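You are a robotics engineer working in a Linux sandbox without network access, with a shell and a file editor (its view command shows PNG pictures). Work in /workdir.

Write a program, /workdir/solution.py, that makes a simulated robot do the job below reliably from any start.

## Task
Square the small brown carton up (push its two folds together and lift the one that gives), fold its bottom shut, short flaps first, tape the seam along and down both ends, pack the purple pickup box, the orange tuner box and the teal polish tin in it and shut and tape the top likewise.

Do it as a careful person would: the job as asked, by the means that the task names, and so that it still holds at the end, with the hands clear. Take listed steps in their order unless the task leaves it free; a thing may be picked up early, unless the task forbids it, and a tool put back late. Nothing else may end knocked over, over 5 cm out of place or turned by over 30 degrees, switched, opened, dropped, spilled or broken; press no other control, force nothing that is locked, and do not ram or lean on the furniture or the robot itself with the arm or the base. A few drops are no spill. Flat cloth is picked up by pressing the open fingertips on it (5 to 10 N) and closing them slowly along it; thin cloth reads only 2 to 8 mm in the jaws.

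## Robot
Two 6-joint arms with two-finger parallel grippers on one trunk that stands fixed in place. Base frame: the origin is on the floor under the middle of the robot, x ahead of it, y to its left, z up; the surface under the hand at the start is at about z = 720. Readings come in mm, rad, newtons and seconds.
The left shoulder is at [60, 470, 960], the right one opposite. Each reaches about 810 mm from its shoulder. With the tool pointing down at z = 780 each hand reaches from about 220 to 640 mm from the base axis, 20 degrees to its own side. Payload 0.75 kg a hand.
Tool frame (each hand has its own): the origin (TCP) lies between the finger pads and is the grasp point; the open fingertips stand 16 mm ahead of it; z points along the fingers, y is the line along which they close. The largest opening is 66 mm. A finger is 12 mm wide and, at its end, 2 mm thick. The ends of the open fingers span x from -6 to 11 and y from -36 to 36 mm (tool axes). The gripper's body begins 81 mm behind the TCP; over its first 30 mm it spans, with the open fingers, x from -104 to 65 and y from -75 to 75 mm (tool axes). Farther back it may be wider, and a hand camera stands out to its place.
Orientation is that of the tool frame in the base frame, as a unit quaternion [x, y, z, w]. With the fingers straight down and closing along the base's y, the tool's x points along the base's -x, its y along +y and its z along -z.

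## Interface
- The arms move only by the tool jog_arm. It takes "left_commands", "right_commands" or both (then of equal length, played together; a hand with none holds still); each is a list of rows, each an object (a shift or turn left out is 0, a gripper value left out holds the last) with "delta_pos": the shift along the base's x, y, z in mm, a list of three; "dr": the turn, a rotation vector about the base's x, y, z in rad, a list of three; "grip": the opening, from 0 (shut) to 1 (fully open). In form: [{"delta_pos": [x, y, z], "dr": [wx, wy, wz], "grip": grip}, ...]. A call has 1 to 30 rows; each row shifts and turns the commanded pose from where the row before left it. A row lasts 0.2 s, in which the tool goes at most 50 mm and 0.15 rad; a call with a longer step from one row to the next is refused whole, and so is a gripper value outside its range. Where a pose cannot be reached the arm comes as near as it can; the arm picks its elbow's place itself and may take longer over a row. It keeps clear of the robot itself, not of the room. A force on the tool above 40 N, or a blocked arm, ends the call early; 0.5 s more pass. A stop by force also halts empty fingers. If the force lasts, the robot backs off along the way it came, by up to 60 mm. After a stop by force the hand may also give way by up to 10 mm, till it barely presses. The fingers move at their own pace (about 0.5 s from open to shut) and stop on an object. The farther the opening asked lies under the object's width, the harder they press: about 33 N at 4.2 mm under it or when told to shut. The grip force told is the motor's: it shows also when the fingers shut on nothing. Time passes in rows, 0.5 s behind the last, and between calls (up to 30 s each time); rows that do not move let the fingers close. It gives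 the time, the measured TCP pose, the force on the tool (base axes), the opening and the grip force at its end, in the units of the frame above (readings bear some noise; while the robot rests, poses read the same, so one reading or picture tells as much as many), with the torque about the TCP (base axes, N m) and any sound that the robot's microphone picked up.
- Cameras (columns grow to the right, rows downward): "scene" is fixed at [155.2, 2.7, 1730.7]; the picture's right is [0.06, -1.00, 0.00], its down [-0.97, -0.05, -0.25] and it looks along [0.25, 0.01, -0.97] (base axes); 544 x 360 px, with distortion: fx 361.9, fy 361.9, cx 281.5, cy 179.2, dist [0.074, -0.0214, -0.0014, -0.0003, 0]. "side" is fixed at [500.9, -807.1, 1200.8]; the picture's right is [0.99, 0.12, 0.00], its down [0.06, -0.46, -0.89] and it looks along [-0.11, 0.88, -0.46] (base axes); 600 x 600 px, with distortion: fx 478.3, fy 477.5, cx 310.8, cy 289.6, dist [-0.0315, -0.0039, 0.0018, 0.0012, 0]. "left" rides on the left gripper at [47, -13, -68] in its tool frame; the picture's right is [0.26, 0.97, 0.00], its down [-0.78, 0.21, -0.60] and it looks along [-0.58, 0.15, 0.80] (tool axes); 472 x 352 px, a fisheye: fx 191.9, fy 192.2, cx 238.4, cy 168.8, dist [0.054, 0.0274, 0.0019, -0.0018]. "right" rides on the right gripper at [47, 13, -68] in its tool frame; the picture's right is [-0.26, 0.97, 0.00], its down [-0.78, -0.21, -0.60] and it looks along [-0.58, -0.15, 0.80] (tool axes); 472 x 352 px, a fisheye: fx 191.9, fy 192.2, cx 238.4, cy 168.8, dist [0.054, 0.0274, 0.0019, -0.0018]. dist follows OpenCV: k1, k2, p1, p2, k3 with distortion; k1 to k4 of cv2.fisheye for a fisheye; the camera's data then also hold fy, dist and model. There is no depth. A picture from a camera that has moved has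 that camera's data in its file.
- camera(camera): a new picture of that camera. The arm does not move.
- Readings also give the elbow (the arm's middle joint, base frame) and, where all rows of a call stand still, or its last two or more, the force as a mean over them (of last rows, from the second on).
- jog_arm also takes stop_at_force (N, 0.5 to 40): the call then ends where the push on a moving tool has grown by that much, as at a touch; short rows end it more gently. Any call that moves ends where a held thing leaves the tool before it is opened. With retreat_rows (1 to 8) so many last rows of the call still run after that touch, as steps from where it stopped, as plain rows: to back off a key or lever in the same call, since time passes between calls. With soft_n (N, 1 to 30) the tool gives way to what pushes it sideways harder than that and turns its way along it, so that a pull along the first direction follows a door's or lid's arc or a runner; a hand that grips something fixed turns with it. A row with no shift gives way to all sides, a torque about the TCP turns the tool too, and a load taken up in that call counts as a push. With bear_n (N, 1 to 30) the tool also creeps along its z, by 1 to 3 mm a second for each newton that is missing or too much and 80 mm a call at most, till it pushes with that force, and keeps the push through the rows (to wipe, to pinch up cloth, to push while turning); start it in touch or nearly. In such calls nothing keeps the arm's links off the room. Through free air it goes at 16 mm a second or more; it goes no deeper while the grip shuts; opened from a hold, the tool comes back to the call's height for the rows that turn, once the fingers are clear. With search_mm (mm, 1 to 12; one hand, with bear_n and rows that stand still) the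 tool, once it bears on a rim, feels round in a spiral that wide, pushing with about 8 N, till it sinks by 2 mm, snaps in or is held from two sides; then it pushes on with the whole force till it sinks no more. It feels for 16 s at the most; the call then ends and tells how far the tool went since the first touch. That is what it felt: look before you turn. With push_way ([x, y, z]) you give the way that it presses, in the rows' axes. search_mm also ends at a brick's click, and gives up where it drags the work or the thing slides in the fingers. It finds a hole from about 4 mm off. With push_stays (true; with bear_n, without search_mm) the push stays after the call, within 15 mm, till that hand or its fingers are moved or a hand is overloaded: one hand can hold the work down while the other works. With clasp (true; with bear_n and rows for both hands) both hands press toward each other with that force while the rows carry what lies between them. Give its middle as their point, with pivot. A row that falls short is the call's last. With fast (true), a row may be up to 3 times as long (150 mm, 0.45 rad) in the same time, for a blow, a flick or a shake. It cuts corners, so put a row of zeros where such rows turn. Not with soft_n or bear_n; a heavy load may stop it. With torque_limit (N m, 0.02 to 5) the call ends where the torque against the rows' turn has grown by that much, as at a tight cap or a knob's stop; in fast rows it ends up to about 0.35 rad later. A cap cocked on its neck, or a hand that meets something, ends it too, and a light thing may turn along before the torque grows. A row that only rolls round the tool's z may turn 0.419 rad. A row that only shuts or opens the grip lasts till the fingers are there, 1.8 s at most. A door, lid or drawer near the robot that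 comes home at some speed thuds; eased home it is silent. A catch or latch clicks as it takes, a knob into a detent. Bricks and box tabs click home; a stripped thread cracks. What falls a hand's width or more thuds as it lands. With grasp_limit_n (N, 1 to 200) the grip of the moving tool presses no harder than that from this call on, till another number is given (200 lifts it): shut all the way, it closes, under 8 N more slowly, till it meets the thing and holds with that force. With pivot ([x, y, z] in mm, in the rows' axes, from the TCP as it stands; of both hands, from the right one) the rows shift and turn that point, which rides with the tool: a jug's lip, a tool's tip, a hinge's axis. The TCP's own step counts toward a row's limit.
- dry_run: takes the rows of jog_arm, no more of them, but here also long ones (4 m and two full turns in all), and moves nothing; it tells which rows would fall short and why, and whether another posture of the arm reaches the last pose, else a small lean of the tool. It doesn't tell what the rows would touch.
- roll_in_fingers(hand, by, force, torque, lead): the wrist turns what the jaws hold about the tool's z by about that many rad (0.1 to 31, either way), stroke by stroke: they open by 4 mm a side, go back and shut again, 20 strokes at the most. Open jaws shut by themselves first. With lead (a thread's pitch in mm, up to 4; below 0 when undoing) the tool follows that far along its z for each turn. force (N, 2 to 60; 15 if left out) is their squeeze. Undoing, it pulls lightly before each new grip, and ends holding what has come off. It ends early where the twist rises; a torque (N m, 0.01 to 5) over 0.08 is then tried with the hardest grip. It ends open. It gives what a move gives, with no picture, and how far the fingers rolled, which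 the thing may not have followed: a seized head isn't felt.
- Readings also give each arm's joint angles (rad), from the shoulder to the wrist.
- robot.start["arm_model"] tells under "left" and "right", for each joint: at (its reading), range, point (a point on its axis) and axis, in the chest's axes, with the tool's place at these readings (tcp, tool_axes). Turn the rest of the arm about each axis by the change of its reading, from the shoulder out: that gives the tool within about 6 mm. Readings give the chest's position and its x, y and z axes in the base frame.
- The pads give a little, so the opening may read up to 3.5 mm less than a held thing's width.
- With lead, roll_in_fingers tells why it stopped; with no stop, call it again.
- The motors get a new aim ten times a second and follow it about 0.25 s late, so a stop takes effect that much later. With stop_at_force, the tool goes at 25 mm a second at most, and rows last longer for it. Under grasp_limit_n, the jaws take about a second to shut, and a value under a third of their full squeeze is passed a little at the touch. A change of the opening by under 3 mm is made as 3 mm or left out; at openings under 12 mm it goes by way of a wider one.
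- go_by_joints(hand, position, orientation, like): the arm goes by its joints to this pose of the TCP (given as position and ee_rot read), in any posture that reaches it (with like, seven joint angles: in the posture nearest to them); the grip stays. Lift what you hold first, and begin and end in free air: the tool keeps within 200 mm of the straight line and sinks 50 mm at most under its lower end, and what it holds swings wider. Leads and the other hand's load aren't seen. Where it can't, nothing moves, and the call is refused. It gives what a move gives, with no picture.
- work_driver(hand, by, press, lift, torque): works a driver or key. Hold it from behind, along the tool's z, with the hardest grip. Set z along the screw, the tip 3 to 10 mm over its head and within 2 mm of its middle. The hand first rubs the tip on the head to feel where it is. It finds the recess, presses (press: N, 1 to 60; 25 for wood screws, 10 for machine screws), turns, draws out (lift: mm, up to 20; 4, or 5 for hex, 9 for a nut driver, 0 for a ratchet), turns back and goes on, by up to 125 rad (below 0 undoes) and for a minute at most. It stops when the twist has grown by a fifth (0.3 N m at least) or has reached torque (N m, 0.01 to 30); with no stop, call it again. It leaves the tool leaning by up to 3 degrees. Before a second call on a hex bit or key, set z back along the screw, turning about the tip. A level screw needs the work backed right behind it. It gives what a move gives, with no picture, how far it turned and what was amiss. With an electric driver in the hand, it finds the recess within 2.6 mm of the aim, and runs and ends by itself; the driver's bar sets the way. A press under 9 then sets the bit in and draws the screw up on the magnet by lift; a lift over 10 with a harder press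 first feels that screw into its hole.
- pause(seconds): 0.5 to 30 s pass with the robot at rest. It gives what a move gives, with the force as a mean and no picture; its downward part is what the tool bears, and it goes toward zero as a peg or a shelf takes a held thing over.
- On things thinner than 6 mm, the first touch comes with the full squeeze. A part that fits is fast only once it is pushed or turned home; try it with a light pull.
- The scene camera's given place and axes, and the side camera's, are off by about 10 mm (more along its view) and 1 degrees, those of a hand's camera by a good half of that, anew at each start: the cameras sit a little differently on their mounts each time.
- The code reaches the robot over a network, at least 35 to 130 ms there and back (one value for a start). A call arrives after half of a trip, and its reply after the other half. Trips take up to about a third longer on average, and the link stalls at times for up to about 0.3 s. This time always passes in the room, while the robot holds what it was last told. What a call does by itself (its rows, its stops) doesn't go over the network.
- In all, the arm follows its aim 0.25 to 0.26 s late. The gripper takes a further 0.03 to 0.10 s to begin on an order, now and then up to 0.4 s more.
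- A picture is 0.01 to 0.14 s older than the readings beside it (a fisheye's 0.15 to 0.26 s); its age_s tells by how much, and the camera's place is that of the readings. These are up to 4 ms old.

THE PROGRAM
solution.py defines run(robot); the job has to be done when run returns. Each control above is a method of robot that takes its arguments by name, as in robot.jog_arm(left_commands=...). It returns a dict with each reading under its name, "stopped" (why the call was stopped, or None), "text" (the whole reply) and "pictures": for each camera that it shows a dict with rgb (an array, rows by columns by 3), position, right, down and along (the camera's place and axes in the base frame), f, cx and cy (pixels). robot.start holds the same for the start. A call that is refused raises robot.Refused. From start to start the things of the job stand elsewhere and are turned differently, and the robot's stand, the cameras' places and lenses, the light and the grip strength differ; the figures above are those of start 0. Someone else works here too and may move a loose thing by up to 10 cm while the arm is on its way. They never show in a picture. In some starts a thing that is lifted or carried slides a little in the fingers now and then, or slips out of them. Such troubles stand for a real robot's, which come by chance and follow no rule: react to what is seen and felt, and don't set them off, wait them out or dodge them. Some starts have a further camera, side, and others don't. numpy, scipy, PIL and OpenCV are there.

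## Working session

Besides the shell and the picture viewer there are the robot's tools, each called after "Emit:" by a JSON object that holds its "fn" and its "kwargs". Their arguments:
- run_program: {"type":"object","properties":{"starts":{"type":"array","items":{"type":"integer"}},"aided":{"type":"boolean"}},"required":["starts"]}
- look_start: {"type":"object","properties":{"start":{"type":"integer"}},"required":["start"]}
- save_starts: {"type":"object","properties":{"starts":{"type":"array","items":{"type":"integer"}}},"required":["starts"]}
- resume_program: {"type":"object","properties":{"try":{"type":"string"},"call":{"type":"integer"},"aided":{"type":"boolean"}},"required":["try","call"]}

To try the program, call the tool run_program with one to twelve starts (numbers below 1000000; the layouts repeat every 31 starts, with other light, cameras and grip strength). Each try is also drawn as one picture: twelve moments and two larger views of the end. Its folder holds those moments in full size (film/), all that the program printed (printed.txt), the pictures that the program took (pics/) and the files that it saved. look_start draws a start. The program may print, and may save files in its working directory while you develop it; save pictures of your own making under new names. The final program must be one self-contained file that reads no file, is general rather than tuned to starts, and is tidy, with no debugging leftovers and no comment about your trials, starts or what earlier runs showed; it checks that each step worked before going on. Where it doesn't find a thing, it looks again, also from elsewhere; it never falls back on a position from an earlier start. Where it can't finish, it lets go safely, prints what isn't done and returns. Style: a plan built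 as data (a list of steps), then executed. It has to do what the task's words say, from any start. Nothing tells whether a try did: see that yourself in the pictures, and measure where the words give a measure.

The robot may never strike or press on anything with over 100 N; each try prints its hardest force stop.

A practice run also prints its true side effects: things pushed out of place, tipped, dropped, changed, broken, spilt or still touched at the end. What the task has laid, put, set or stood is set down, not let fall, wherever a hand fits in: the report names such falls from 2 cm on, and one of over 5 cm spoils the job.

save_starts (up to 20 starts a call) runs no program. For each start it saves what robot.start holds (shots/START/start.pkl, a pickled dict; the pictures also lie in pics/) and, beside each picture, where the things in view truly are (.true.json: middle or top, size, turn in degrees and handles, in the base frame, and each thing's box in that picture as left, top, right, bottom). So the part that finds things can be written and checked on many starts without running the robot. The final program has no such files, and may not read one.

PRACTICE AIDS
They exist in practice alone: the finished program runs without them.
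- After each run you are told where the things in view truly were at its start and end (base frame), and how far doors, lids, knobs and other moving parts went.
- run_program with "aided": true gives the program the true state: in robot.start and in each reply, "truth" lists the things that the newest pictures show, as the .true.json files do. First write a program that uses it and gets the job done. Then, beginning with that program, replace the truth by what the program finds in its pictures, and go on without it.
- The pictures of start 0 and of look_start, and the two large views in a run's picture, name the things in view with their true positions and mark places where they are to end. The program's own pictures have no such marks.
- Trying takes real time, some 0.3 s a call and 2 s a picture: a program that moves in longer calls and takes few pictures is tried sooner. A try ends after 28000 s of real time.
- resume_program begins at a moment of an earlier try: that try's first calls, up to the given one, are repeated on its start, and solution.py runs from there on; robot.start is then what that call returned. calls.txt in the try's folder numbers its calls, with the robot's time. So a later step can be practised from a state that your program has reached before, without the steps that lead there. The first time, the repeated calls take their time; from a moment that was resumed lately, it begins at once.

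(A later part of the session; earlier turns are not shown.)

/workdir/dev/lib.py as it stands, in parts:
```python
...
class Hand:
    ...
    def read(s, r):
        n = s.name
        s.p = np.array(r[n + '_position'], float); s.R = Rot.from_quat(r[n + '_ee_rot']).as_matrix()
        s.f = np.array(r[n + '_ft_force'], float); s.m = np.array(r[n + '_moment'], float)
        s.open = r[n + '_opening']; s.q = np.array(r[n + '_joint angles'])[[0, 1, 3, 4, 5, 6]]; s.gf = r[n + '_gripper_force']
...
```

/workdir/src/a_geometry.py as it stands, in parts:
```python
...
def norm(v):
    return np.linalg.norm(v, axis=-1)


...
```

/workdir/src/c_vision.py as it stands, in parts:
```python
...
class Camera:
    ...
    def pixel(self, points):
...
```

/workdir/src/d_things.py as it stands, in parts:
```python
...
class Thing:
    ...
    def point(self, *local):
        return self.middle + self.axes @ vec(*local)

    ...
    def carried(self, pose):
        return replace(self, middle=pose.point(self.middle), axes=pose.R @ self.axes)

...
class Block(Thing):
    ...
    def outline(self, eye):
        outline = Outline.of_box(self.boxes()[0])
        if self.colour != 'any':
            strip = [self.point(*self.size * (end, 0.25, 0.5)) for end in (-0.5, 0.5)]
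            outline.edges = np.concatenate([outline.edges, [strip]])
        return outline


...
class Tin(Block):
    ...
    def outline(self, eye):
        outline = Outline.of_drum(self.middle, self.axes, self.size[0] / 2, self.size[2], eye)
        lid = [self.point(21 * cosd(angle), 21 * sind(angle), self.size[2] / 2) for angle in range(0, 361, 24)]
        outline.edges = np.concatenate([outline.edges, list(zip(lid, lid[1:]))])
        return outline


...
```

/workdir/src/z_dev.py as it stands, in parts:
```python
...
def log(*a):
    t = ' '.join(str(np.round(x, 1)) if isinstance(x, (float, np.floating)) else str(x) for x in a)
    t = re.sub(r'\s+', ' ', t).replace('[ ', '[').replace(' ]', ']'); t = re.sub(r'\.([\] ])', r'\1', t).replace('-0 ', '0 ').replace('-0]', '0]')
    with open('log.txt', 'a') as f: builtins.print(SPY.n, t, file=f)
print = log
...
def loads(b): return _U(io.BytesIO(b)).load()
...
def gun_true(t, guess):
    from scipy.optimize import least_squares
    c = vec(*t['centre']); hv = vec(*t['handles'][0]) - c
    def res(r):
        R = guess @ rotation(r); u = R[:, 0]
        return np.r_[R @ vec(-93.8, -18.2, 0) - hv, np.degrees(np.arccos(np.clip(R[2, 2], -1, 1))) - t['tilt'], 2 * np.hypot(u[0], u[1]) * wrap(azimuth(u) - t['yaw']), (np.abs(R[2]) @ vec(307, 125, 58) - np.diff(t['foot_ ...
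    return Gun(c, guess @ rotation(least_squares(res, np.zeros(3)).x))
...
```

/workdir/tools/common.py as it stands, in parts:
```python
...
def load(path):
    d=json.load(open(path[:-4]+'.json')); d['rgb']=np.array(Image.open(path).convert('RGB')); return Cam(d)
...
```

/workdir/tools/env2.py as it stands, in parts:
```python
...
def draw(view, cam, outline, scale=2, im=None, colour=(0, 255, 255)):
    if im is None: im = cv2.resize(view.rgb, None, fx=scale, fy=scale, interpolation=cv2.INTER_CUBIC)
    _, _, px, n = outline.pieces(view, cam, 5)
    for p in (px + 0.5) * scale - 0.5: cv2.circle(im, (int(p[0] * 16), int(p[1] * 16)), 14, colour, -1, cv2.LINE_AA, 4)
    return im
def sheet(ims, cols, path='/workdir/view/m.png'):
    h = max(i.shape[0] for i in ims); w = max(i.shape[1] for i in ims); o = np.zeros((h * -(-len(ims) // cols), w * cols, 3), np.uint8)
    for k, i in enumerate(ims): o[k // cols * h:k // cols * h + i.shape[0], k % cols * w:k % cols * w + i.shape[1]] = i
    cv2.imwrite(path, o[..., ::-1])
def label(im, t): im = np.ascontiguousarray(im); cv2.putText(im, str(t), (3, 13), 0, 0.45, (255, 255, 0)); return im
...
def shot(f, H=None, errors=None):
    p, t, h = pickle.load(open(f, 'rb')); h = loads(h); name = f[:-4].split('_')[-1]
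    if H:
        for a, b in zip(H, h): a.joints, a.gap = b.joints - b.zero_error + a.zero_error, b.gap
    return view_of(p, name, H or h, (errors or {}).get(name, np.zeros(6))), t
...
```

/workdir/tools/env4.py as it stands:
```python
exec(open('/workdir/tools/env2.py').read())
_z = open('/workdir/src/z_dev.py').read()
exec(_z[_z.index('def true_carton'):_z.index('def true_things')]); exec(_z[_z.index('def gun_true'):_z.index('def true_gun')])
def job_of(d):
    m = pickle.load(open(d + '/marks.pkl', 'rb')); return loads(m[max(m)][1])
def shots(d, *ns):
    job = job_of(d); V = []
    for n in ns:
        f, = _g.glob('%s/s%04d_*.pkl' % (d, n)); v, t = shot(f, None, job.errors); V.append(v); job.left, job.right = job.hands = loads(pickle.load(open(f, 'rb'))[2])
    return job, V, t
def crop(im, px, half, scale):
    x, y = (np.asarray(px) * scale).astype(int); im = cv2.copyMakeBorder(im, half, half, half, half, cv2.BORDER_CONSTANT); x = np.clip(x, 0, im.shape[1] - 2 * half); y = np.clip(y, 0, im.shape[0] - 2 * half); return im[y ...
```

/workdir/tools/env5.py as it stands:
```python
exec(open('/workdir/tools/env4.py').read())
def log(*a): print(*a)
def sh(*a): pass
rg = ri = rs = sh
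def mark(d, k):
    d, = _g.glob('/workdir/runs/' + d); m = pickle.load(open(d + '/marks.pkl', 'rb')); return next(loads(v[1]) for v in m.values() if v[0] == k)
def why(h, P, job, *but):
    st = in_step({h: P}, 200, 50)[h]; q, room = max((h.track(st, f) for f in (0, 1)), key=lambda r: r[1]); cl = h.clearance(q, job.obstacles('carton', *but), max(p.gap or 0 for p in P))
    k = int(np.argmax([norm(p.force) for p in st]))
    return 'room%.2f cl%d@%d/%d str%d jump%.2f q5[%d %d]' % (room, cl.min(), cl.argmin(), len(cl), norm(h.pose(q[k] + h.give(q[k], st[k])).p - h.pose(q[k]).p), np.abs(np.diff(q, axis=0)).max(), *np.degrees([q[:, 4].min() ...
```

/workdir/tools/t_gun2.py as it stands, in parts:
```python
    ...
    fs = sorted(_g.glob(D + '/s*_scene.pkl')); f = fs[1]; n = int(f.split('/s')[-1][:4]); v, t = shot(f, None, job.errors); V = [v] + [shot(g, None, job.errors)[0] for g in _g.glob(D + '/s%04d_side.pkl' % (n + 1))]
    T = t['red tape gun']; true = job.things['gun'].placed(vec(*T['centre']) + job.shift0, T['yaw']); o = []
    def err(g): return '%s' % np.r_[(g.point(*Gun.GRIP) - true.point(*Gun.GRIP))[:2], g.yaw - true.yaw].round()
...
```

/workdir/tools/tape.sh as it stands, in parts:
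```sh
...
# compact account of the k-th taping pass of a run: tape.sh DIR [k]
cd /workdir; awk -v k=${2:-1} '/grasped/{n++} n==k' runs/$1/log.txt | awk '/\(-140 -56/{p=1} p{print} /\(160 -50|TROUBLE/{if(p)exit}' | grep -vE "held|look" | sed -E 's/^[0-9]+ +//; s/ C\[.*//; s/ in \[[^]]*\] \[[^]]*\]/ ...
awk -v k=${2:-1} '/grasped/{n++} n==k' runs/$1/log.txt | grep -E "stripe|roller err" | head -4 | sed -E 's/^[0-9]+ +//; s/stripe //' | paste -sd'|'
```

```bash
cd /workdir && for s in 37 39 42 44; do echo "## $s"; awk '/grasped/{n++} n==1' runs/082_start$s/log.txt | awk '{print} /TROUBLE/{exit}' | grep -vE "held \(|look carton" | sed -E 's/ C\[.*//; s/! heard: //; s/rip, /r/g' | cut -c1-140 | head -24; done
```

```text
## 37
297 grasped -11 -1/0 R[-376 -154 -145] L90 t57 y0 in [7 1 -4] [-3 -41 9] e[5 -4 4] f[-1 2 0] o24
299 raised R[-440 -174 -156] L28 t28 y-45 in [15 -1 -7] [0 -8 -2] e[0 0 1] f[5 -2 2] o22
302 ready R[-184 21 26] L-11 t-5 y2 in [18 -2 1] [1 6 -1] e[1 2 -6] f[-3 5 -4] o22
314 (-150 22 -15) R[-145 19 7] L-17 t-6 y3 in [19 -2 2] [1 6 -1] e[-3 0 2] f[3 -4 -6] o22
321  look gun m0.76 n0 roller err [-1 -1 0] [0 0 0]
323 (-140 -56 -15) R[-142 -4 -59] L-17 t0 y-1 in [19 -3 1] [-1 6 0] e[0 0 -1] f[-3 4 -4] o22
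324 (-120 -56 -15 4 0 2) R[-120 5 -59] L-17 t0 y4 in [19 -3 2] [-1 6 4] e[1 0 -1] f[-7 4 -4] o23
325 (-120 -56 -15 8 0 5) R[-118 1 -60] L-17 t1 y2 in [21 -3 2] [-8 3 10] e[5 2 0] f[-10 2 -4] o26
326  rrip
326 (-120 -4 -15 8 0 9) R[-120 2 -10] L-16 t1 y1 in [21 -3 2] [-9 2 12] e[8 3 2] f[-7 0 -7] o26
327 (-120 -4 -14 0 0 2) R[-125 27 -11] L-15 t-7 y5 in [24 -2 5] [3 14 0] e[-1 -1 0] f[-2 2 -4] o22
328 (-135 24 -14) R[-140 26 15] L-14 t-7 y5 in [25 -1 5] [3 14 0] e[-1 1 -1] f[2 -3 -7] o22
331  look gun m0.77 n0 roller err [5 -3 7] [-4 -1 0]
332 (-85 24 -6 0 0 2) R[-89 2 29] L-7 t0 y0 in [23 -1 5] [0 14 0] e[1 0 0] f[0 1 -6] o22
333  rip
333 (-85 11 -6 0 5 2) R[-97 -2 12] L-6 t1 y-1 in [23 -1 5] [0 14 -1] e[-6 -3 -5] f[-2 4 5] o22
334 (-135 24 -14) R[-139 -3 28] L-16 t0 y-1 in [24 -1 5] [-1 14 -1] e[-1 -1 -1] f[2 -3 -6] o22
337 (-72 24 -6 0 0 2) R[-76 2 31] L-7 t0 y-1 in [24 -1 5] [-1 14 -1] e[0 1 2] f[1 -2 -5] o22
338  rip
338 (-72 11 -6 0 5 2) R[-80 0 12] L-6 t1 y0 in [23 -1 4] [1 14 -1] e[-4 -3 -5] f[0 0 2] o22
339 (-135 24 -14) R[-138 1 30] L-16 t0 y0 in [24 -2 5] [0 14 -1] e[0 2 1] f[3 -4 -6] o22
342 (-60 24 -6 0 0 2) R[-61 2 31] L-7 t0 y0 in [23 -1 4] [1 14 -1] e[2 0 1] f[-1 5 -2] o22
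343  rip
343 (-60 11 -6 0 5 2) R[-68 -2 12] L-6 t1 y-1 in [23 -1 4] [0 14 -1] e[-4 -4 -5] f[-2 3 2] o22
## 39
268 grasped 16 1/0 R[-426 -216 -145] L90 t57 y0 in [1 3 -3] [5 -41 -13] e[2 -3 3] f[-1 0 0] o25
270 raised R[-437 -144 -156] L20 t26 y-35 in [8 1 -4] [1 -5 -1] e[0 0 -1] f[-3 2 -1] o22
273 ready R[-186 -20 33] L-12 t6 y-1 in [11 1 0] [0 -4 -1] e[1 -3 -7] f[-4 5 -3] o22
284 (-150 22 -15) R[-148 -17 14] L-16 t5 y-2 in [11 0 0] [0 -4 -1] e[1 0 1] f[2 -1 -6] o22
291  look gun m0.80 n0 roller err [-1 -1 -3] [0 1 1]
293 (-140 -56 -15) R[-142 -7 -59] L-17 t2 y0 in [11 -1 0] [0 -4 -1] e[0 0 -1] f[2 -1 -4] o22
294 (-120 -56 -15 4 0 2) R[-120 0 -60] L-17 t1 y2 in [12 -2 0] [-3 -5 5] e[0 0 -1] f[-7 3 -5] o23
295 (-120 -56 -15 8 0 5) R[-118 -4 -62] L-17 t2 y1 in [14 -2 0] [-8 -7 12] e[5 2 1] f[-7 0 -2] o26
296  rrip
296 (-120 -4 -15 8 0 9) R[-120 -4 -12] L-16 t2 y-3 in [14 -2 1] [-12 -9 14] e[10 5 1] f[-8 2 -7] o27
297 (-120 -4 -14 0 0 2) R[-124 18 -13] L-15 t-6 y1 in [16 0 4] [-1 3 0] e[1 1 1] f[-1 4 -4] o22
298 (-135 24 -14) R[-140 16 15] L-15 t-6 y1 in [16 0 4] [-1 3 0] e[0 1 1] f[2 -3 -6] o22
301  look gun m0.78 n0 roller err [6 -5 -1] [1 -1 0]
304 (-85 24 -6 0 0 2) R[-92 -2 30] L-7 t1 y-2 in [17 0 3] [-1 3 0] e[1 1 1] f[1 -2 -6] o22
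305  rip
305 (-85 11 -6 0 5 2) R[-98 -9 11] L-5 t2 y-6 in [17 0 3] [-4 2 -1] e[-5 -1 -4] f[-3 1 4] o22
306 (-135 24 -14) R[-142 -6 30] L-15 t1 y-2 in [17 0 3] [-1 2 -1] e[-1 1 2] f[3 -3 -6] o22
308 (-72 24 -6 0 0 2) R[-78 -7 28] L-7 t1 y-4 in [16 0 2] [-4 2 -1] e[0 -1 -1] f[-1 2 -4] o22
309  rip
309 (-72 11 -6 0 5 2) R[-84 -8 12] L-6 t2 y-2 in [16 0 2] [0 1 -1] e[-4 -3 -4] f[-1 1 3] o22
310 (-135 24 -14) R[-143 -8 30] L-16 t2 y-1 in [17 1 3] [-1 2 -1] e[-3 1 2] f[3 -3 -6] o22
311 (-60 24 -6 0 0 2) R[-67 -7 28] L-7 t2 y-2 in [16 0 2] [-2 2 0] e[0 -1 -1] f[-2 3 -3] o22
312  rip
312 (-60 11 -6 0 5 2) R[-73 -9 12] L-6 t2 y-3 in [16 0 2] [-1 1 0] e[-3 -4 -5] f[0 0 4] o22
## 42
253 grasped 0 1/0 R[-325 -95 -145] L90 t57 y0 in [8 5 -3] [0 -41 -2] e[5 -3 3] f[-1 0 0] o22
254 raised R[-342 -54 -157] L11 t25 y-19 in [12 3 2] [0 -4 -1] e[1 -1 1] f[2 -3 0] o22
257 ready R[-184 -14 34] L-12 t5 y-1 in [13 -2 -3] [0 -4 -1] e[0 -2 -6] f[-4 4 -3] o22
267 (-150 22 -15) R[-145 -13 13] L-16 t5 y-2 in [13 -2 -3] [0 -4 -1] e[0 0 1] f[-1 1 -6] o22
273  look gun m0.80 n0 roller err [1 3 -1] [2 -1 2]
275 (-140 -56 -15) R[-140 3 -56] L-16 t-1 y-1 in [13 -3 -2] [0 -4 -1] e[0 2 0] f[2 -2 -4] o22
276 (-120 -56 -15 4 0 2) R[-119 9 -58] L-18 t0 y3 in [14 -4 -3] [-2 -5 4] e[-6 2 -3] f[-7 3 -4] o23
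277 (-120 -56 -15 8 0 5) R[-119 6 -59] L-17 t0 y0 in [14 -4 -3] [-8 -7 11] e[0 3 -1] f[-8 1 -2] o25
278  rrip
278 (-120 -4 -15 8 0 9) R[-119 6 -9] L-17 t1 y-2 in [15 -3 -3] [-10 -8 12] e[5 4 0] f[-8 1 -6] o26
279 (-120 -4 -14 0 0 2) R[-123 15 -13] L-15 t-3 y1 in [19 -2 0] [1 -1 0] e[0 2 -2] f[-1 2 -5] o22
280 (-135 24 -14) R[-136 16 19] L-15 t-3 y1 in [19 -2 -1] [1 -1 0] e[1 3 2] f[3 -3 -5] o22
283  look gun m0.74 n0 roller err [9 -2 3] [-2 0 0]
286 (-85 24 -6 0 0 2) R[-91 1 31] L-6 t1 y-3 in [19 -3 0] [-2 -1 0] e[0 -1 -1] f[-2 4 -4] o22
287 (-85 11 -6 0 5 2) R[-97 -5 12] L-5 t1 y-6 in [19 -3 0] [-3 -1 0] e[-4 -6 -7] f[0 0 1] o22
288 (-135 24 -14) R[-141 2 34] L-15 t0 y-3 in [19 -2 -1] [-2 -1 -1] e[0 1 1] f[2 -3 -6] o22
289 (-72 24 -6 0 0 2) R[-78 1 32] L-6 t1 y-3 in [19 -2 -1] [-1 -1 0] e[1 0 0] f[-2 4 -3] o22
290 (-72 11 -6 0 5 2) R[-83 -2 11] L-4 t1 y-3 in [19 -3 -1] [0 -1 0] e[-2 -6 -7] f[0 0 -1] o22
291 (-135 24 -14) R[-139 3 33] L-15 t0 y-1 in [19 -3 0] [0 -1 0] e[1 1 1] f[3 -2 -6] o22
292 (-60 24 -6 0 0 2) R[-66 2 31] L-6 t0 y-3 in [19 -3 -1] [-1 -1 0] e[1 0 0] f[-1 4 -4] o22
293 (-60 11 -6 0 5 2) R[-73 0 11] L-4 t1 y-2 in [19 -2 -1] [1 -1 0] e[-5 -4 -8] f[-1 -1 0] o22
294 (-135 24 -14) R[-141 3 34] L-15 t0 y-2 in [19 -2 0] [-1 -1 -1] e[-1 1 1] f[3 -4 -6] o22
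294 tape the bottom: the roller does not come to rest on the flaps
294 TROUBLE [('tape', 2093), ('tape_first_half', 2041), ('land_on_top', 2017)] 
## 44
283 grasped 13 1/0 R[-440 -184 -145] L90 t57 y0 in [-2 4 -3] [4 -40 -13] e[2 -2 3] f[-2 1 -1] o25
285 raised R[-434 -119 -157] L15 t24 y-27 in [6 3 -6] [1 -3 -1] e[0 -1 0] f[4 -4 -2] o22
288 ready R[-183 -11 35] L-11 t4 y-1 in [12 -4 -1] [0 -3 0] e[2 -1 -4] f[-3 4 -3] o22
300 (-150 22 -15) R[-144 -14 12] L-16 t3 y-2 in [12 -4 0] [-2 -3 0] e[1 0 0] f[-1 1 -3] o22
307  look gun m0.82 n0 roller err [0 0 -3] [2 1 0]
309 (-140 -56 -15) R[-143 -6 -56] L-16 t1 y-1 in [12 -4 0] [-1 -3 0] e[-1 0 0] f[2 -2 -5] o22
310 (-120 -56 -15 4 0 2) R[-121 7 -58] L-17 t1 y5 in [13 -4 0] [-1 -2 5] e[1 2 -1] f[-8 3 -4] o23
311 (-120 -56 -15 8 0 5) R[-119 5 -59] L-17 t2 y4 in [14 -4 0] [-7 -5 12] e[7 4 2] f[-8 0 -2] o26
312  rrip
312 (-120 -4 -15 8 0 9) R[-119 5 -7] L-17 t2 y-1 in [15 -5 0] [-10 -6 13] e[11 5 4] f[-7 0 -6] o26
313 (-120 -4 -14 0 0 2) R[-128 23 -12] L-14 t-6 y2 in [18 -5 3] [0 5 1] e[-1 2 1] f[-2 2 -6] o22
314 (-135 24 -14) R[-143 21 17] L-14 t-6 y2 in [18 -5 3] [0 5 1] e[-3 2 1] f[3 -3 -6] o22
317  look gun m0.69 n0 roller err [12 -2 -1] [0 1 -1]
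319 (-85 24 -6 0 0 2) R[-95 -2 34] L-5 t2 y-1 in [17 -5 2] [-1 4 1] e[-1 0 0] f[-3 4 -2] o22
320 (-85 11 -6 0 5 2) R[-101 -11 12] L-4 t3 y-4 in [18 -5 2] [-2 4 1] e[-6 -8 -9] f[-1 0 0] o22
321 (-135 24 -14) R[-146 -6 34] L-14 t2 y-1 in [18 -4 2] [-1 5 1] e[-2 -2 1] f[2 -3 -6] o22
322 (-72 24 -6 0 0 2) R[-78 -5 34] L-6 t2 y-3 in [18 -5 2] [-3 4 1] e[2 -1 0] f[-2 4 -3] o22
323 (-72 11 -6 0 5 2) R[-89 -7 12] L-4 t3 y-1 in [18 -4 2] [0 4 1] e[-6 -6 -9] f[-1 0 0] o22
324  rip
324 (-135 24 -14) R[-144 -6 33] L-14 t2 y-1 in [19 -5 3] [-1 4 0] e[-1 -1 -1] f[3 -3 -6] o22
326 (-60 24 -6 0 0 2) R[-69 -2 35] L-6 t2 y-1 in [18 -4 1] [-1 4 0] e[-1 1 1] f[1 -3 -6] o22
327 (-60 11 -6 0 5 2) R[-79 -9 13] L-4 t4 y-2 in [18 -4 1] [0 4 0] e[-10 -7 -9] f[-1 0 -3] o22
328 (-135 24 -14) R[-148 -5 34] L-14 t1 y-2 in [18 -4 3] [-2 5 1] e[-4 0 0] f[3 -3 -5] o22
328 tape the bottom: the roller does not come to rest on the flaps
```

```bash
cd /workdir && cat tools/pic.py; grep -n "def tinted" -A42 src/e_sight.py; grep -n "class Gun" -A62 src/d_things.py; ls runs/082_start44/s03[01]*
```

```text
"""pic.py RUN name radius n... : crops of the pictures numbered n round the thing, with its true outline"""
exec(open('/workdir/tools/env5.py').read())
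D, name, rad = sys.argv[1], sys.argv[2], float(sys.argv[3]); job = mark(D, 1); ims = []
for n in sys.argv[4:]:
    f, = _g.glob('/workdir/runs/%s/s%04d_*.pkl' % (D, int(n))); v, t = shot(f, None, job.errors)
    if name == 'carton': true = true_carton(t); true.middle = true.middle + job.shift0
    else: T = t[NAMES[name]]; true = job.things[name].placed(vec(*T['centre']) + job.shift0, T['yaw']); true.middle[2] = T['centre'][2]; print(n, T['centre'], T['yaw'], 'tilt', T['tilt'])
    r = int(rad * pickle.load(open(f, 'rb'))[0]['f'] / norm(true.middle - v.camera.place)); k = 200 / r
    P = draw(v, v.camera, true.outline(v.camera.place), k) if not os.environ.get('PLAIN') else cv2.resize(v.rgb, None, fx=k, fy=k)
    ims.append(label(crop(P, v.camera.pixel(true.middle), 200, k), f[-12:-4]))
sheet(ims, min(4, len(ims)))
86:def tinted(gun, views):
87-    """The shift and turn at which the held gun's silhouette covers the strong colours in the views, and how much of it does."""
88-    def moved(by):
89-        return gun.moved([*by[:3], 0, *by[3:]])
90-
91-    def cover(by):
92-        sums, bodies = np.zeros(2), moved(by).bodies()
93-        for view, tint in zip(views, tints):
94-            mask = np.zeros(tint.shape[:2], np.uint8)
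95-            for body in bodies:
96-                hull = cv2.convexHull(np.round(view.camera.pixel(body) * 16).astype(np.int32))
97-                cv2.fillConvexPoly(mask, hull, 255, cv2.LINE_AA, 4)
98-            sums += mask.ravel().astype(np.float32) @ tint.reshape(-1, 2) / 255
99-        return sums
100-
101-    def cost(by):
102-        vivid, area = cover(by)
103-        return 8 * norm(by / vec(8, 4, 4, 8, 2)) ** 2 + area - 2 * vivid
104-
105-    tints = []
106-    for view in views:
107-        strength = view.redness + view.yellowness
108-        vivid = above(strength, np.percentile(strength[view.usable > 0], 80) + 0.25, 0.3)
109-        tints.append(np.dstack([vivid * view.usable, view.usable]).astype(np.float32))
110-    _, by = minimise(cost, (0, 12), (0, 8), (0, 8), (0, 5, -5, 10, -10, 15), (0, 3))
111-    vivid, area = cover(by)
112-    return by, vivid / (area + 200)
113-
114-
115-def slot_depth(carton, view):
116-    """How much darker the flat carton is where the slots between its upper flaps should be."""
117-    along, out = np.meshgrid(np.arange(-14, 15, 2.0), np.r_[-112:-58:4, 60:114:4])
118-    points = carton.at(-1, 1) + along[..., None] * carton.axes[:, 0] + out[..., None] * carton.axes[:, 2]
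119-    pixels = view.camera.pixel(points)
120-    tones = sample(view.tone, pixels)[(sample(view.usable, pixels) > 0.99).all(1)]
121-    return np.median(tones) - tones.mean(0).min() if len(tones) else 0.0
122-
123-
124-def spot(thing, view, around, radius):
125-    """Find a thing that lies on the table by its colours and then its edges, or None."""
126-    top = TABLE + 8 if isinstance(thing, Carton) else thing.middle[2] + thing.size[2] / 2 * (not isinstance(thing, Tin))
127-    plain = len(thing.paint()) == 1
128-    yaws = [0] if isinstance(thing, Tin) else range(0, 180 if plain else 360, 4 if plain else 6)
94:class Gun(Thing):
95-    """The tape gun. Its first axis runs from the handle to the roller, its third along the roller."""
96-    size, weight = vec(307, 125, 58), 4.5
97-    ROLL, HANDLE, ROLLER, GRIP = vec(38.4, 8.4, 0), vec(-84, -18, 0), vec(142.5, -51, 0), vec(-46, -18, -8)
98-
99-    def moved(self, by):
100-        """Six values shift it and turn it about the grip, in its own axes."""
101-        if len(by) == 3:
102-            return super().moved(by)
103-        axes = self.axes @ rotation(by[3:])
104-        return Gun(self.point(*self.GRIP + by[:3]) - axes @ self.GRIP, axes)
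105-
106-    def swivelled(self, angle):
107-        turned = self.moved([0, 0, angle])
108-        return turned.moved([*(self.point(*self.ROLL) - turned.point(*self.ROLL))[:2], 0])
109-
110-    def red_handle(self, views):
111-        """How many of a dozen points on the handle show red in the views, less those that show another colour."""
112-        points = np.array([self.point(*self.HANDLE + (along, 0, 10)) for along in range(-55, 56, 10)])
113-        pixels = [view.camera.pixel(points) for view in views]
114-        return sum((sample(view.colours['red'], at) * 2 - 1) @ sample(view.usable, at) for view, at in zip(views, pixels))
115-
116-    def rivals(self, views):
117-        best = max(sorted(range(-180, 180, 2), key=abs), key=lambda angle: self.swivelled(angle).red_handle(views))
118-        return [self.swivelled(best + angle) for angle in (0, 4, -4)]
119-
120-    def boxes(self):
121-        return [Box(self.point(*middle), self.axes, vec(*size)) for middle, size in (
122-            (self.HANDLE, (140, 24, 36)), (self.ROLL, (110, 110, 58)), ((125, -40, 0), (60, 46, 58)))]
123-
124-    def bodies(self):
125-        """The corners of the convex parts that are strongly coloured: handle, roll, and the roller with the tape to it."""
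126-        rims = np.array([heading(angle) + Z * side for angle, side in product(range(0, 360, 20), (-1, 1))])
127-        parts = (self.HANDLE + CORNERS * (63, 9, 15), self.ROLL + rims * (53, 53, 22.5),
128-                 np.concatenate([self.ROLLER + rims * (11, 11, 22.5), self.ROLL + rims[:2] * (0, 0, 22.5)]))
129-        return [self.middle + part @ self.axes.T for part in parts]
130-
131-    def paint(self):
132-        return [('red', disc(*self.ROLL[:2], 36)), ('red', slab(*self.HANDLE[:2], 130, 26))]
133-
134-    def outline(self, eye):
135-        hub = Outline.of_drum(self.point(*self.ROLL + 23.5 * Z), self.axes, 36.6, 0, eye)
136-        return (Outline.of_drum(self.point(*self.ROLL), self.axes, 54, 47, eye) + Outline(hub.edges[:16], hub.faces[:0])
137-                + Outline.of_drum(self.point(*self.ROLLER), self.axes, 12, 49, eye)
138-                + Outline.of_rounded(Box(self.point(*self.HANDLE), self.axes, vec(127, 18, 30)), eye))
139-
140-
141-@dataclass
142-class Carton(Thing):
143-    """Its axes run along the front wall, from front to back and to the bottom end. Shear is the angle at its folds.
144-
145-    Bends holds how far the flaps are folded in: by end (top, bottom) and by wall (front, right, back, left)."""
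146-    shear: float
147-    bends: np.ndarray
148-
149-    @property
150-    def slant(self):
151-        return self.axes @ vec(cosd(self.shear), sind(self.shear), 0)
152-
153-    @property
154-    def upper_end(self):
155-        return BOTTOM if self.axes[2, 2] > 0 else TOP
156-
runs/082_start44/s0302_scene.pkl
runs/082_start44/s0303_side.pkl
runs/082_start44/s0304_left.pkl
runs/082_start44/s0306_scene.pkl
runs/082_start44/s0307_left.pkl
runs/082_start44/s0316_scene.pkl
runs/082_start44/s0317_left.pkl
```

```bash
cd /workdir && cat tools/env5.py; cat > tools/t_gun3.py <<'E'
exec(open('/workdir/tools/env5.py').read())
ims = []
for D, ns in (('082_start44', (306, 307, 316, 317)), ('082_start42', (272, 273, 282, 283))):
    job = mark(D, 5)
    for n in ns:
        f, = _g.glob('/workdir/runs/%s/s%04d_*.pkl' % (D, n)); v, t = shot(f, None, job.errors)
        hands = loads(pickle.load(open(f, 'rb'))[2]); h = hands[1]
        g = gun_true(t['red tape gun'], h.held.carried(h.at).axes); g = replace(g, middle=g.middle + job.shift0)
        r = int(170 * pickle.load(open(f, 'rb'))[0]['f'] / norm(g.middle - v.camera.place)); k = 200 / r
        P = draw(v, v.camera, g.outline(v.camera.place), k)
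        ims.append(label(crop(P, v.camera.pixel(g.point(60, -20, 0)), 200, k), f[-12:-4]))
sheet(ims, 4)
E
python3 tools/t_gun3.py
```

```text
exec(open('/workdir/tools/env4.py').read())
def log(*a): print(*a)
def sh(*a): pass
rg = ri = rs = sh
def mark(d, k):
    d, = _g.glob('/workdir/runs/' + d); m = pickle.load(open(d + '/marks.pkl', 'rb')); return next(loads(v[1]) for v in m.values() if v[0] == k)
def why(h, P, job, *but):
    st = in_step({h: P}, 200, 50)[h]; q, room = max((h.track(st, f) for f in (0, 1)), key=lambda r: r[1]); cl = h.clearance(q, job.obstacles('carton', *but), max(p.gap or 0 for p in P))
    k = int(np.argmax([norm(p.force) for p in st]))
    return 'room%.2f cl%d@%d/%d str%d jump%.2f q5[%d %d]' % (room, cl.min(), cl.argmin(), len(cl), norm(h.pose(q[k] + h.give(q[k], st[k])).p - h.pose(q[k]).p), np.abs(np.diff(q, axis=0)).max(), *np.degrees([q[:, 4].min(), q[:, 4].max()]))
```

View /workdir/view/m.png

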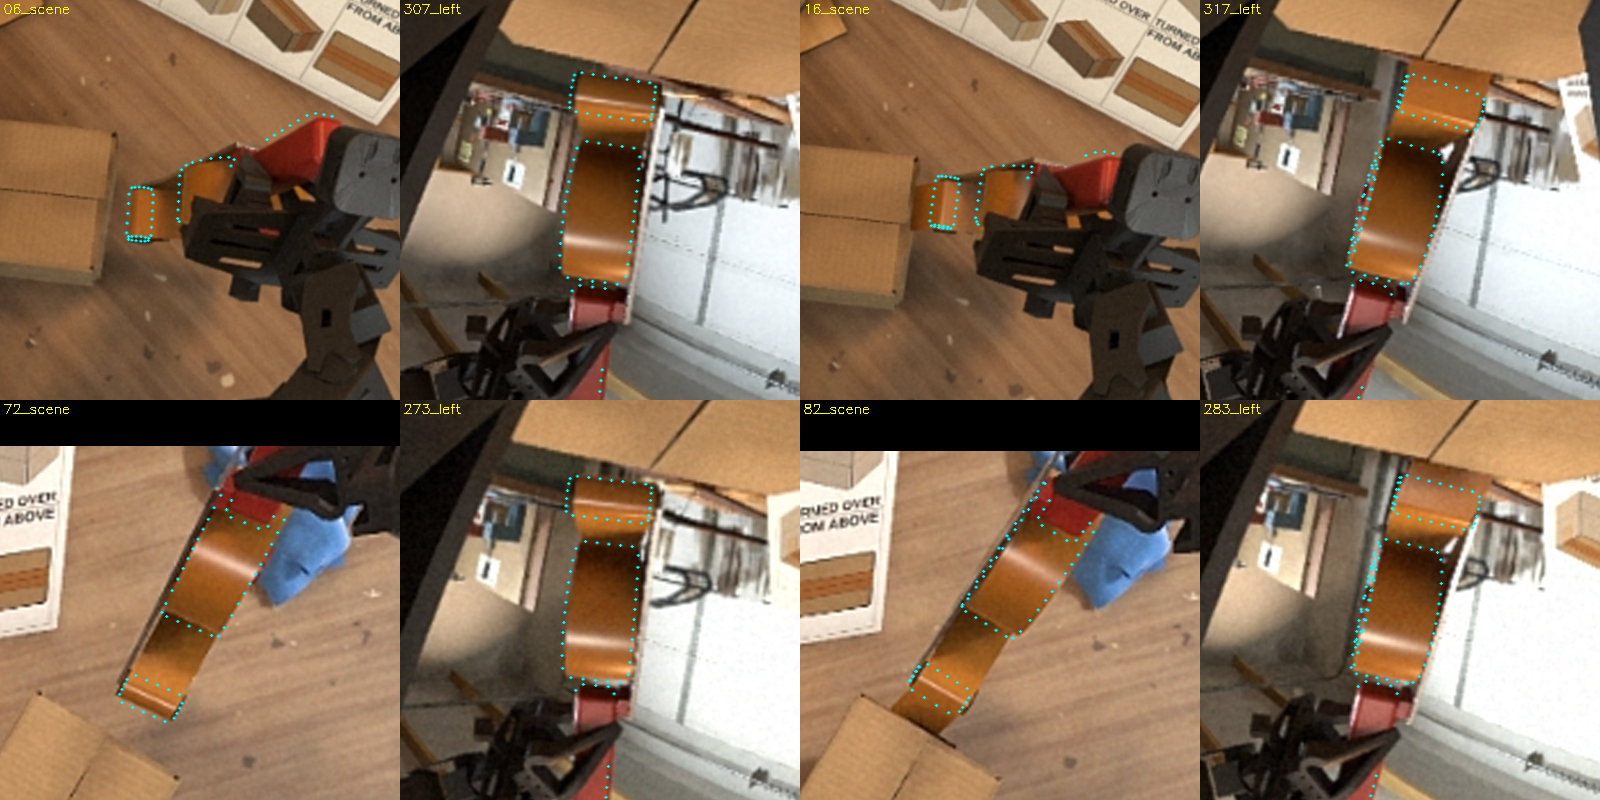

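```bash
cd /workdir && cat > tools/tape2.py <<'E'
"""one line per taping pass: true lateral offsets and heights at key stages"""
import re, sys, glob
for d in sorted(glob.glob('/workdir/runs/%s_start*' % sys.argv[1])):
    L = open(d + '/log.txt').read().split('\n'); out = None
    for l in L:
        if ' grasped ' in l and 'R[' in l:
            if out: print(*out)
            out = [d[-7:].split('t')[-1] + '@' + l.split()[0]]
        if out is None: continue
        m = re.search(r'roller err \[(\S+) (\S+) (\S+)\]', l)
        if m: out.append('<%s,%s>' % (m[1], m[3]))
        m = re.match(r'\d+ \((-?\d+) (-?\d+)[^)]*\) R\[(\S+) (\S+) (\S+)\].* e\[(\S+) (\S+) (\S+)\] f\[(\S+) (\S+) (\S+)\]', l)
        if m:
            a, h = int(m[1]), int(m[2])
            if a == -120 and '8 0' in l: out.append('w' + m[4])
            elif h == 11 and '0 5 2)' in l: out.append('L%s(%s,%s)' % (m[4], m[3], m[8]))
            elif h == 11 and a in (-12, 40, 88, 108) and '0 0 5' not in l: out.append('t' + m[4])
            elif a == 120 and h < 0 and ' -8 ' in l: out.append('e%s' % m[4] + ('' if abs(int(m[3]) - 120) < 4 else '!' + m[3]))
        if 'snap' in l: out.append('S')
        if 'stripe' in l: v = [int(x) for x in re.findall(r'-?\d+', l.split('[')[1])]; out.append('%s%d' % (l.split()[2][0], sum(x > 15 for x in v)))
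        if 'TROUBLE' in l: out.append('TROUBLE ' + re.findall(r"'(\w+)'", l.split(')]')[0])[-1]); print(*out); out = None
        if '== ' in l and out: print(*out); out = None
    if out: print(*out)
E
python3 tools/tape2.py 082
```

```text
35@296 <-1,-2> w4 w5 <-1,0> L-5(-98,2) t0 t4 t10 t12 e9 e12 e13 S s12 l12 r12
37@297 <-1,0> w1 w2 <5,7> L-2(-97,-5) L0(-80,-5) L-2(-68,-5) TROUBLE land_on_top
39@268 <-1,-3> w-4 w-4 <6,-1> L-9(-98,-4) L-8(-84,-4) L-9(-73,-5) TROUBLE land_on_top
39@361 <-3,-3> w16 w19 <-5,2> L-8(-120,-6) S L-10(-74,-1) t-7 t-5 t-5 t-6 e-2 e-4 e-4 S s12 l12 r12
39@837 <0,-3> w-2 S w1 <3,1> L-9(-93,-3) t-8 t1 t8 t8 e9 e9 S e10 S s12 l12 r12
40@355 <-1,0> w1 w1 <3,3> L-4(-94,-3) t0 t3 t6 t3 e7 e9 e8 S e9 e8 s12 l12 r12
40@874 <-1,0> w1 S w6 <0,1> L1(-93,-1) t1 t6 t9 t5 S e6!77 e3!72 TROUBLE roll
40@986 <2,0> w3 S w5 <0,1> L-2(-93,-1) t3 t3 t7 t5 e10 e11 S e10 S s12 l12 r12
42@253 <1,-1> w6 w6 <9,3> L-5(-97,-7) L-2(-83,-7) L0(-73,-8) TROUBLE land_on_top
42@342 <1,-2> w5 w6 <14,0> L-5(-107,-9) L-3(-94,-10) L-3(-82,-9) TROUBLE land_on_top
42@429 <1,-1> w8 w11 <14,5> L-2(-99,-11) L-6(-89,-10) L-3(-76,-10) TROUBLE land_on_top
44@283 <0,-3> w5 w5 <12,-1> L-11(-101,-9) L-7(-89,-9) L-9(-79,-9) TROUBLE land_on_top
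44@379 <0,-1> w2 w3 <3,-2> L-5(-94,-2) t-2 t4 t7 t7 e9 e10 e11 S s12 l12 r12
44@854 <-1,-2> w2 S w5 <-4,-5> L-8(-90,4) t-5 t-9 t-13 t-11 e-7 e-5!124 S e-8 S e-8!125 s12 l12 r12
45@288 <0,-3> w-4 w-2 <2,1> L-4(-90,-1) t-3 t-1 t3 t0 e11 e12 e11 S TROUBLE swing
49@274 <-5,-1> w6 w6 <2,3> L-2(-96,0) t5 t8 t11 t8 e16 e17 e20 TROUBLE roll_on
49@386 <-6,0> w10 w7 w11 <-16,6> L5(-63,6) t4 t6 t3 t1 e7 e6 e9 S s12 l12 r12
49@869 <-6,3> w10 S w12 <-16,6> L8(-68,9) t11 t10 t5 t6 e15 e19 e19 TROUBLE roll_on
49@983 TROUBLE send
52@292 <-1,-1> w4 w5 <-4,-2> L-2(-100,1) t-3 t4 t10 t7 e7 e5 e9 S s12 l12 r12
52@742 <-4,-2> w8 S w8 <-4,2> L3(-97,2) t4 t9 t-9 t-9 e-22!124 e-21!124 S e-18!124 s12 l5 r12 TROUBLE tape
52@880 <-3,-4> w6 S w9 <3,1> L0(-99,-2) t2 t5 t-2 t0 e-3 e0!124 S e-2!124 S s12 l12 r12
```

```bash
cd /workdir && cat > tools/tape3.py <<'E'
"""tape3.py dir call: pitch in the jaws (p), true lateral (y), lateral miss of the hand (e) and gap along one pass"""
import re, sys
for spec in sys.argv[2:]:
    s, n = spec.split('@'); out = [spec]; on = False
    for l in open('/workdir/runs/%s_start%s/log.txt' % (sys.argv[1], s)):
        if l.startswith(n + ' grasped'): on = True; continue
        if not on: continue
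        if 'TROUBLE' in l or '(160 -50' in l: break
        m = re.match(r'\d+ \((-?\d+) (-?\d+)[^)]*\) R\[(\S+) (\S+) (\S+)\] L(\S+) t(\S+) y(\S+) in \[(\S+) (\S+) (\S+)\] \[(\S+) (\S+) (\S+)\] e\[(\S+) (\S+) (\S+)\] f\[(\S+) (\S+) (\S+)\] o(\d+) C\[(\S+) (\S+)\] d(\S+)', l)
        if m and (int(m[1]), int(m[2])) in ((-140, -56), (-135, 24), (-60, 11), (-12, 11), (40, 11), (70, 11), (88, 11), (108, 11), (144, 8), (144, -16), (120, -35), (120, -62)): out.append('%s:y%s p%s x%s e%s o%s|' % (m[1], m[4], m[13], m[12], m[16], m[21]))
    print(*out)
E
python3 tools/tape3.py 082 52@742 44@854 39@361 52@880 49@274 49@869 35@296 40@986 45@288
```

```text
52@742 -140:y-2 p6 x-1 e0 o22| -135:y4 p8 x-1 e-1 o22| -60:y3 p7 x-2 e1 o22| -12:y4 p7 x-1 e-1 o22| -12:y6 p7 x1 e-1 o22| 40:y9 p7 x-1 e1 o22| 70:y9 p6 x-1 e1 o22| 88:y-9 p0 x-1 e2 o23| 108:y-9 p0 x-1 e-1 o22| 144:y-7 p-1 x0 e4 o22| 144:y-10 p0 x0 e0 o22| 120:y-21 p-10 x14 e0 o27| 120:y-18 p-10 x14 e0 o27| 120:y-19 p-10 x14 e1 o27|
44@854 -140:y-6 p-3 x0 e-2 o22| -135:y28 p7 x3 e1 o22| -60:y-12 p4 x-3 e-1 o22| -12:y-5 p5 x2 e1 o22| -12:y-5 p5 x1 e0 o22| 40:y-9 p2 x0 e4 o22| 70:y-12 p1 x1 e1 o22| 88:y-13 p1 x0 e-2 o22| 108:y-11 p0 x1 e-1 o22| 144:y-4 p2 x1 e2 o22| 144:y-6 p2 x1 e0 o22| 120:y-5 p-5 x15 e2 o27| 120:y-8 p-5 x14 e-1 o27| 120:y-8 p-5 x15 e0 o27|
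39@361 -140:y-7 p1 x-8 e1 o22| -135:y9 p6 x-3 e0 o22| -135:y-3 p5 x-5 e0 o22| -60:y-8 p2 x-5 e-3 o22| -12:y-7 p2 x-4 e-3 o22| -12:y-7 p2 x-5 e-3 o22| 40:y-5 p1 x-4 e-2 o22| 70:y-5 p0 x-2 e-3 o22| 88:y-5 p-1 x-3 e-3 o22| 108:y-6 p-1 x-1 e-7 o22| 144:y-1 p-1 x0 e2 o22| 144:y-2 p-1 x-1 e0 o22| 120:y-4 p-7 x12 e1 o26| 120:y-4 p-9 x14 e2 o27| 120:y-5 p-9 x13 e2 o27|
52@880 -140:y-4 p-6 x-1 e0 o22| -135:y20 p2 x0 e2 o22| -60:y3 p0 x0 e-1 o22| -12:y2 p1 x-1 e-3 o22| -12:y3 p1 x0 e-3 o22| 40:y5 p1 x-1 e-3 o22| 70:y7 p0 x0 e-3 o22| 88:y-2 p-4 x0 e-2 o22| 108:y0 p-4 x0 e-4 o22| 144:y4 p-4 x0 e5 o22| 144:y0 p-4 x0 e0 o22| 120:y0 p-10 x12 e-2 o27| 120:y-2 p-11 x13 e-2 o27| 120:y-1 p-10 x13 e-2 o27|
49@274 -140:y-1 p-5 x0 e1 o22| -135:y13 p-1 x0 e3 o22| -60:y6 p-1 x3 e-4 o22| -12:y5 p-1 x0 e-2 o22| -12:y6 p-1 x2 e-2 o22| 40:y8 p-1 x0 e-1 o22| 70:y10 p-2 x1 e-2 o22| 88:y11 p-2 x0 e-2 o22| 108:y8 p-2 x0 e-7 o22| 144:y12 p-2 x1 e1 o22| 144:y12 p-2 x1 e1 o22| 120:y17 p-6 x8 e0 o25| 120:y20 p-6 x9 e1 o26|
49@869 -140:y3 p-3 x-1 e0 o22| -135:y16 p0 x-1 e3 o22| -60:y8 p-2 x0 e2 o23| -12:y11 p-2 x1 e4 o23| -12:y11 p-2 x1 e4 o23| 40:y10 p-3 x-1 e9 o22| 70:y11 p-1 x1 e-2 o23| 88:y5 p-2 x0 e-6 o23| 108:y6 p-3 x0 e-6 o23| 144:y14 p-1 x1 e-2 o22| 144:y12 p-1 x1 e-2 o22| 120:y19 p-5 x11 e-5 o26| 120:y19 p-5 x10 e-6 o26|
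35@296 -140:y-4 p-6 x-1 e0 o22| -135:y3 p-3 x0 e2 o22| -60:y-2 p-5 x0 e1 o22| -12:y0 p-4 x0 e0 o22| -12:y1 p-4 x1 e0 o22| 40:y4 p-4 x0 e2 o22| 70:y7 p-4 x-1 e2 o22| 88:y10 p-4 x0 e0 o22| 108:y12 p-4 x-1 e1 o22| 144:y14 p-3 x-1 e4 o22| 144:y9 p-4 x0 e0 o22| 120:y12 p-8 x8 e-1 o26| 120:y13 p-8 x9 e-2 o26| 120:y12 p-9 x9 e0 o26|
40@986 -140:y-2 p-5 x-2 e-1 o22| -135:y16 p0 x0 e1 o22| -60:y3 p-1 x-3 e1 o22| -12:y3 p-1 x-2 e0 o22| -12:y1 p-1 x-3 e0 o22| 40:y3 p0 x-3 e-1 o22| 70:y7 p-1 x-2 e-1 o22| 88:y7 p-1 x-1 e-1 o22| 108:y5 p-1 x-1 e-6 o22| 144:y10 p-1 x0 e2 o22| 144:y8 p-1 x0 e1 o22| 120:y11 p-5 x9 e-1 o25| 120:y10 p-6 x10 e-2 o26| 120:y9 p-7 x11 e0 o26|
45@288 -140:y-8 p-1 x-2 e-1 o22| -135:y8 p3 x1 e1 o22| -60:y-1 p2 x0 e-2 o22| -12:y-3 p2 x-1 e-2 o22| -12:y-3 p3 x-2 e-2 o22| 40:y-1 p3 x-2 e-2 o22| 70:y2 p2 x-1 e-2 o22| 88:y3 p2 x0 e-3 o22| 108:y0 p2 x0 e-6 o22| 144:y6 p2 x0 e2 o22| 144:y5 p2 x0 e1 o22| 120:y12 p-1 x8 e-1 o25| 120:y11 p-2 x9 e-1 o26| 120:y11 p-3 x10 e1 o26|
```

```bash
cd /workdir && cat > tools/t_gun3.py <<'E'
exec(open('/workdir/tools/env5.py').read())
ims = []
for D in ('082_start44', '082_start49', '082_start40', '082_start37'):
    job = mark(D, 5)
    for f in sorted(_g.glob('/workdir/runs/%s/s*_right.pkl' % D)):
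        hands = loads(pickle.load(open(f, 'rb'))[2]); h = hands[1]
        if not (h.held and h.holds == 'gun'): continue
        v, t = shot(f, None, job.errors)
        g = gun_true(t['red tape gun'], h.held.carried(h.at).axes); g = replace(g, middle=g.middle + job.shift0)
        ims.append(label(draw(v, v.camera, g.outline(v.camera.place), 1), D[-2:] + f[-15:-4]))
sheet(ims[:6], 3)
E
python3 tools/t_gun3.py
```

```text
(no output)
```

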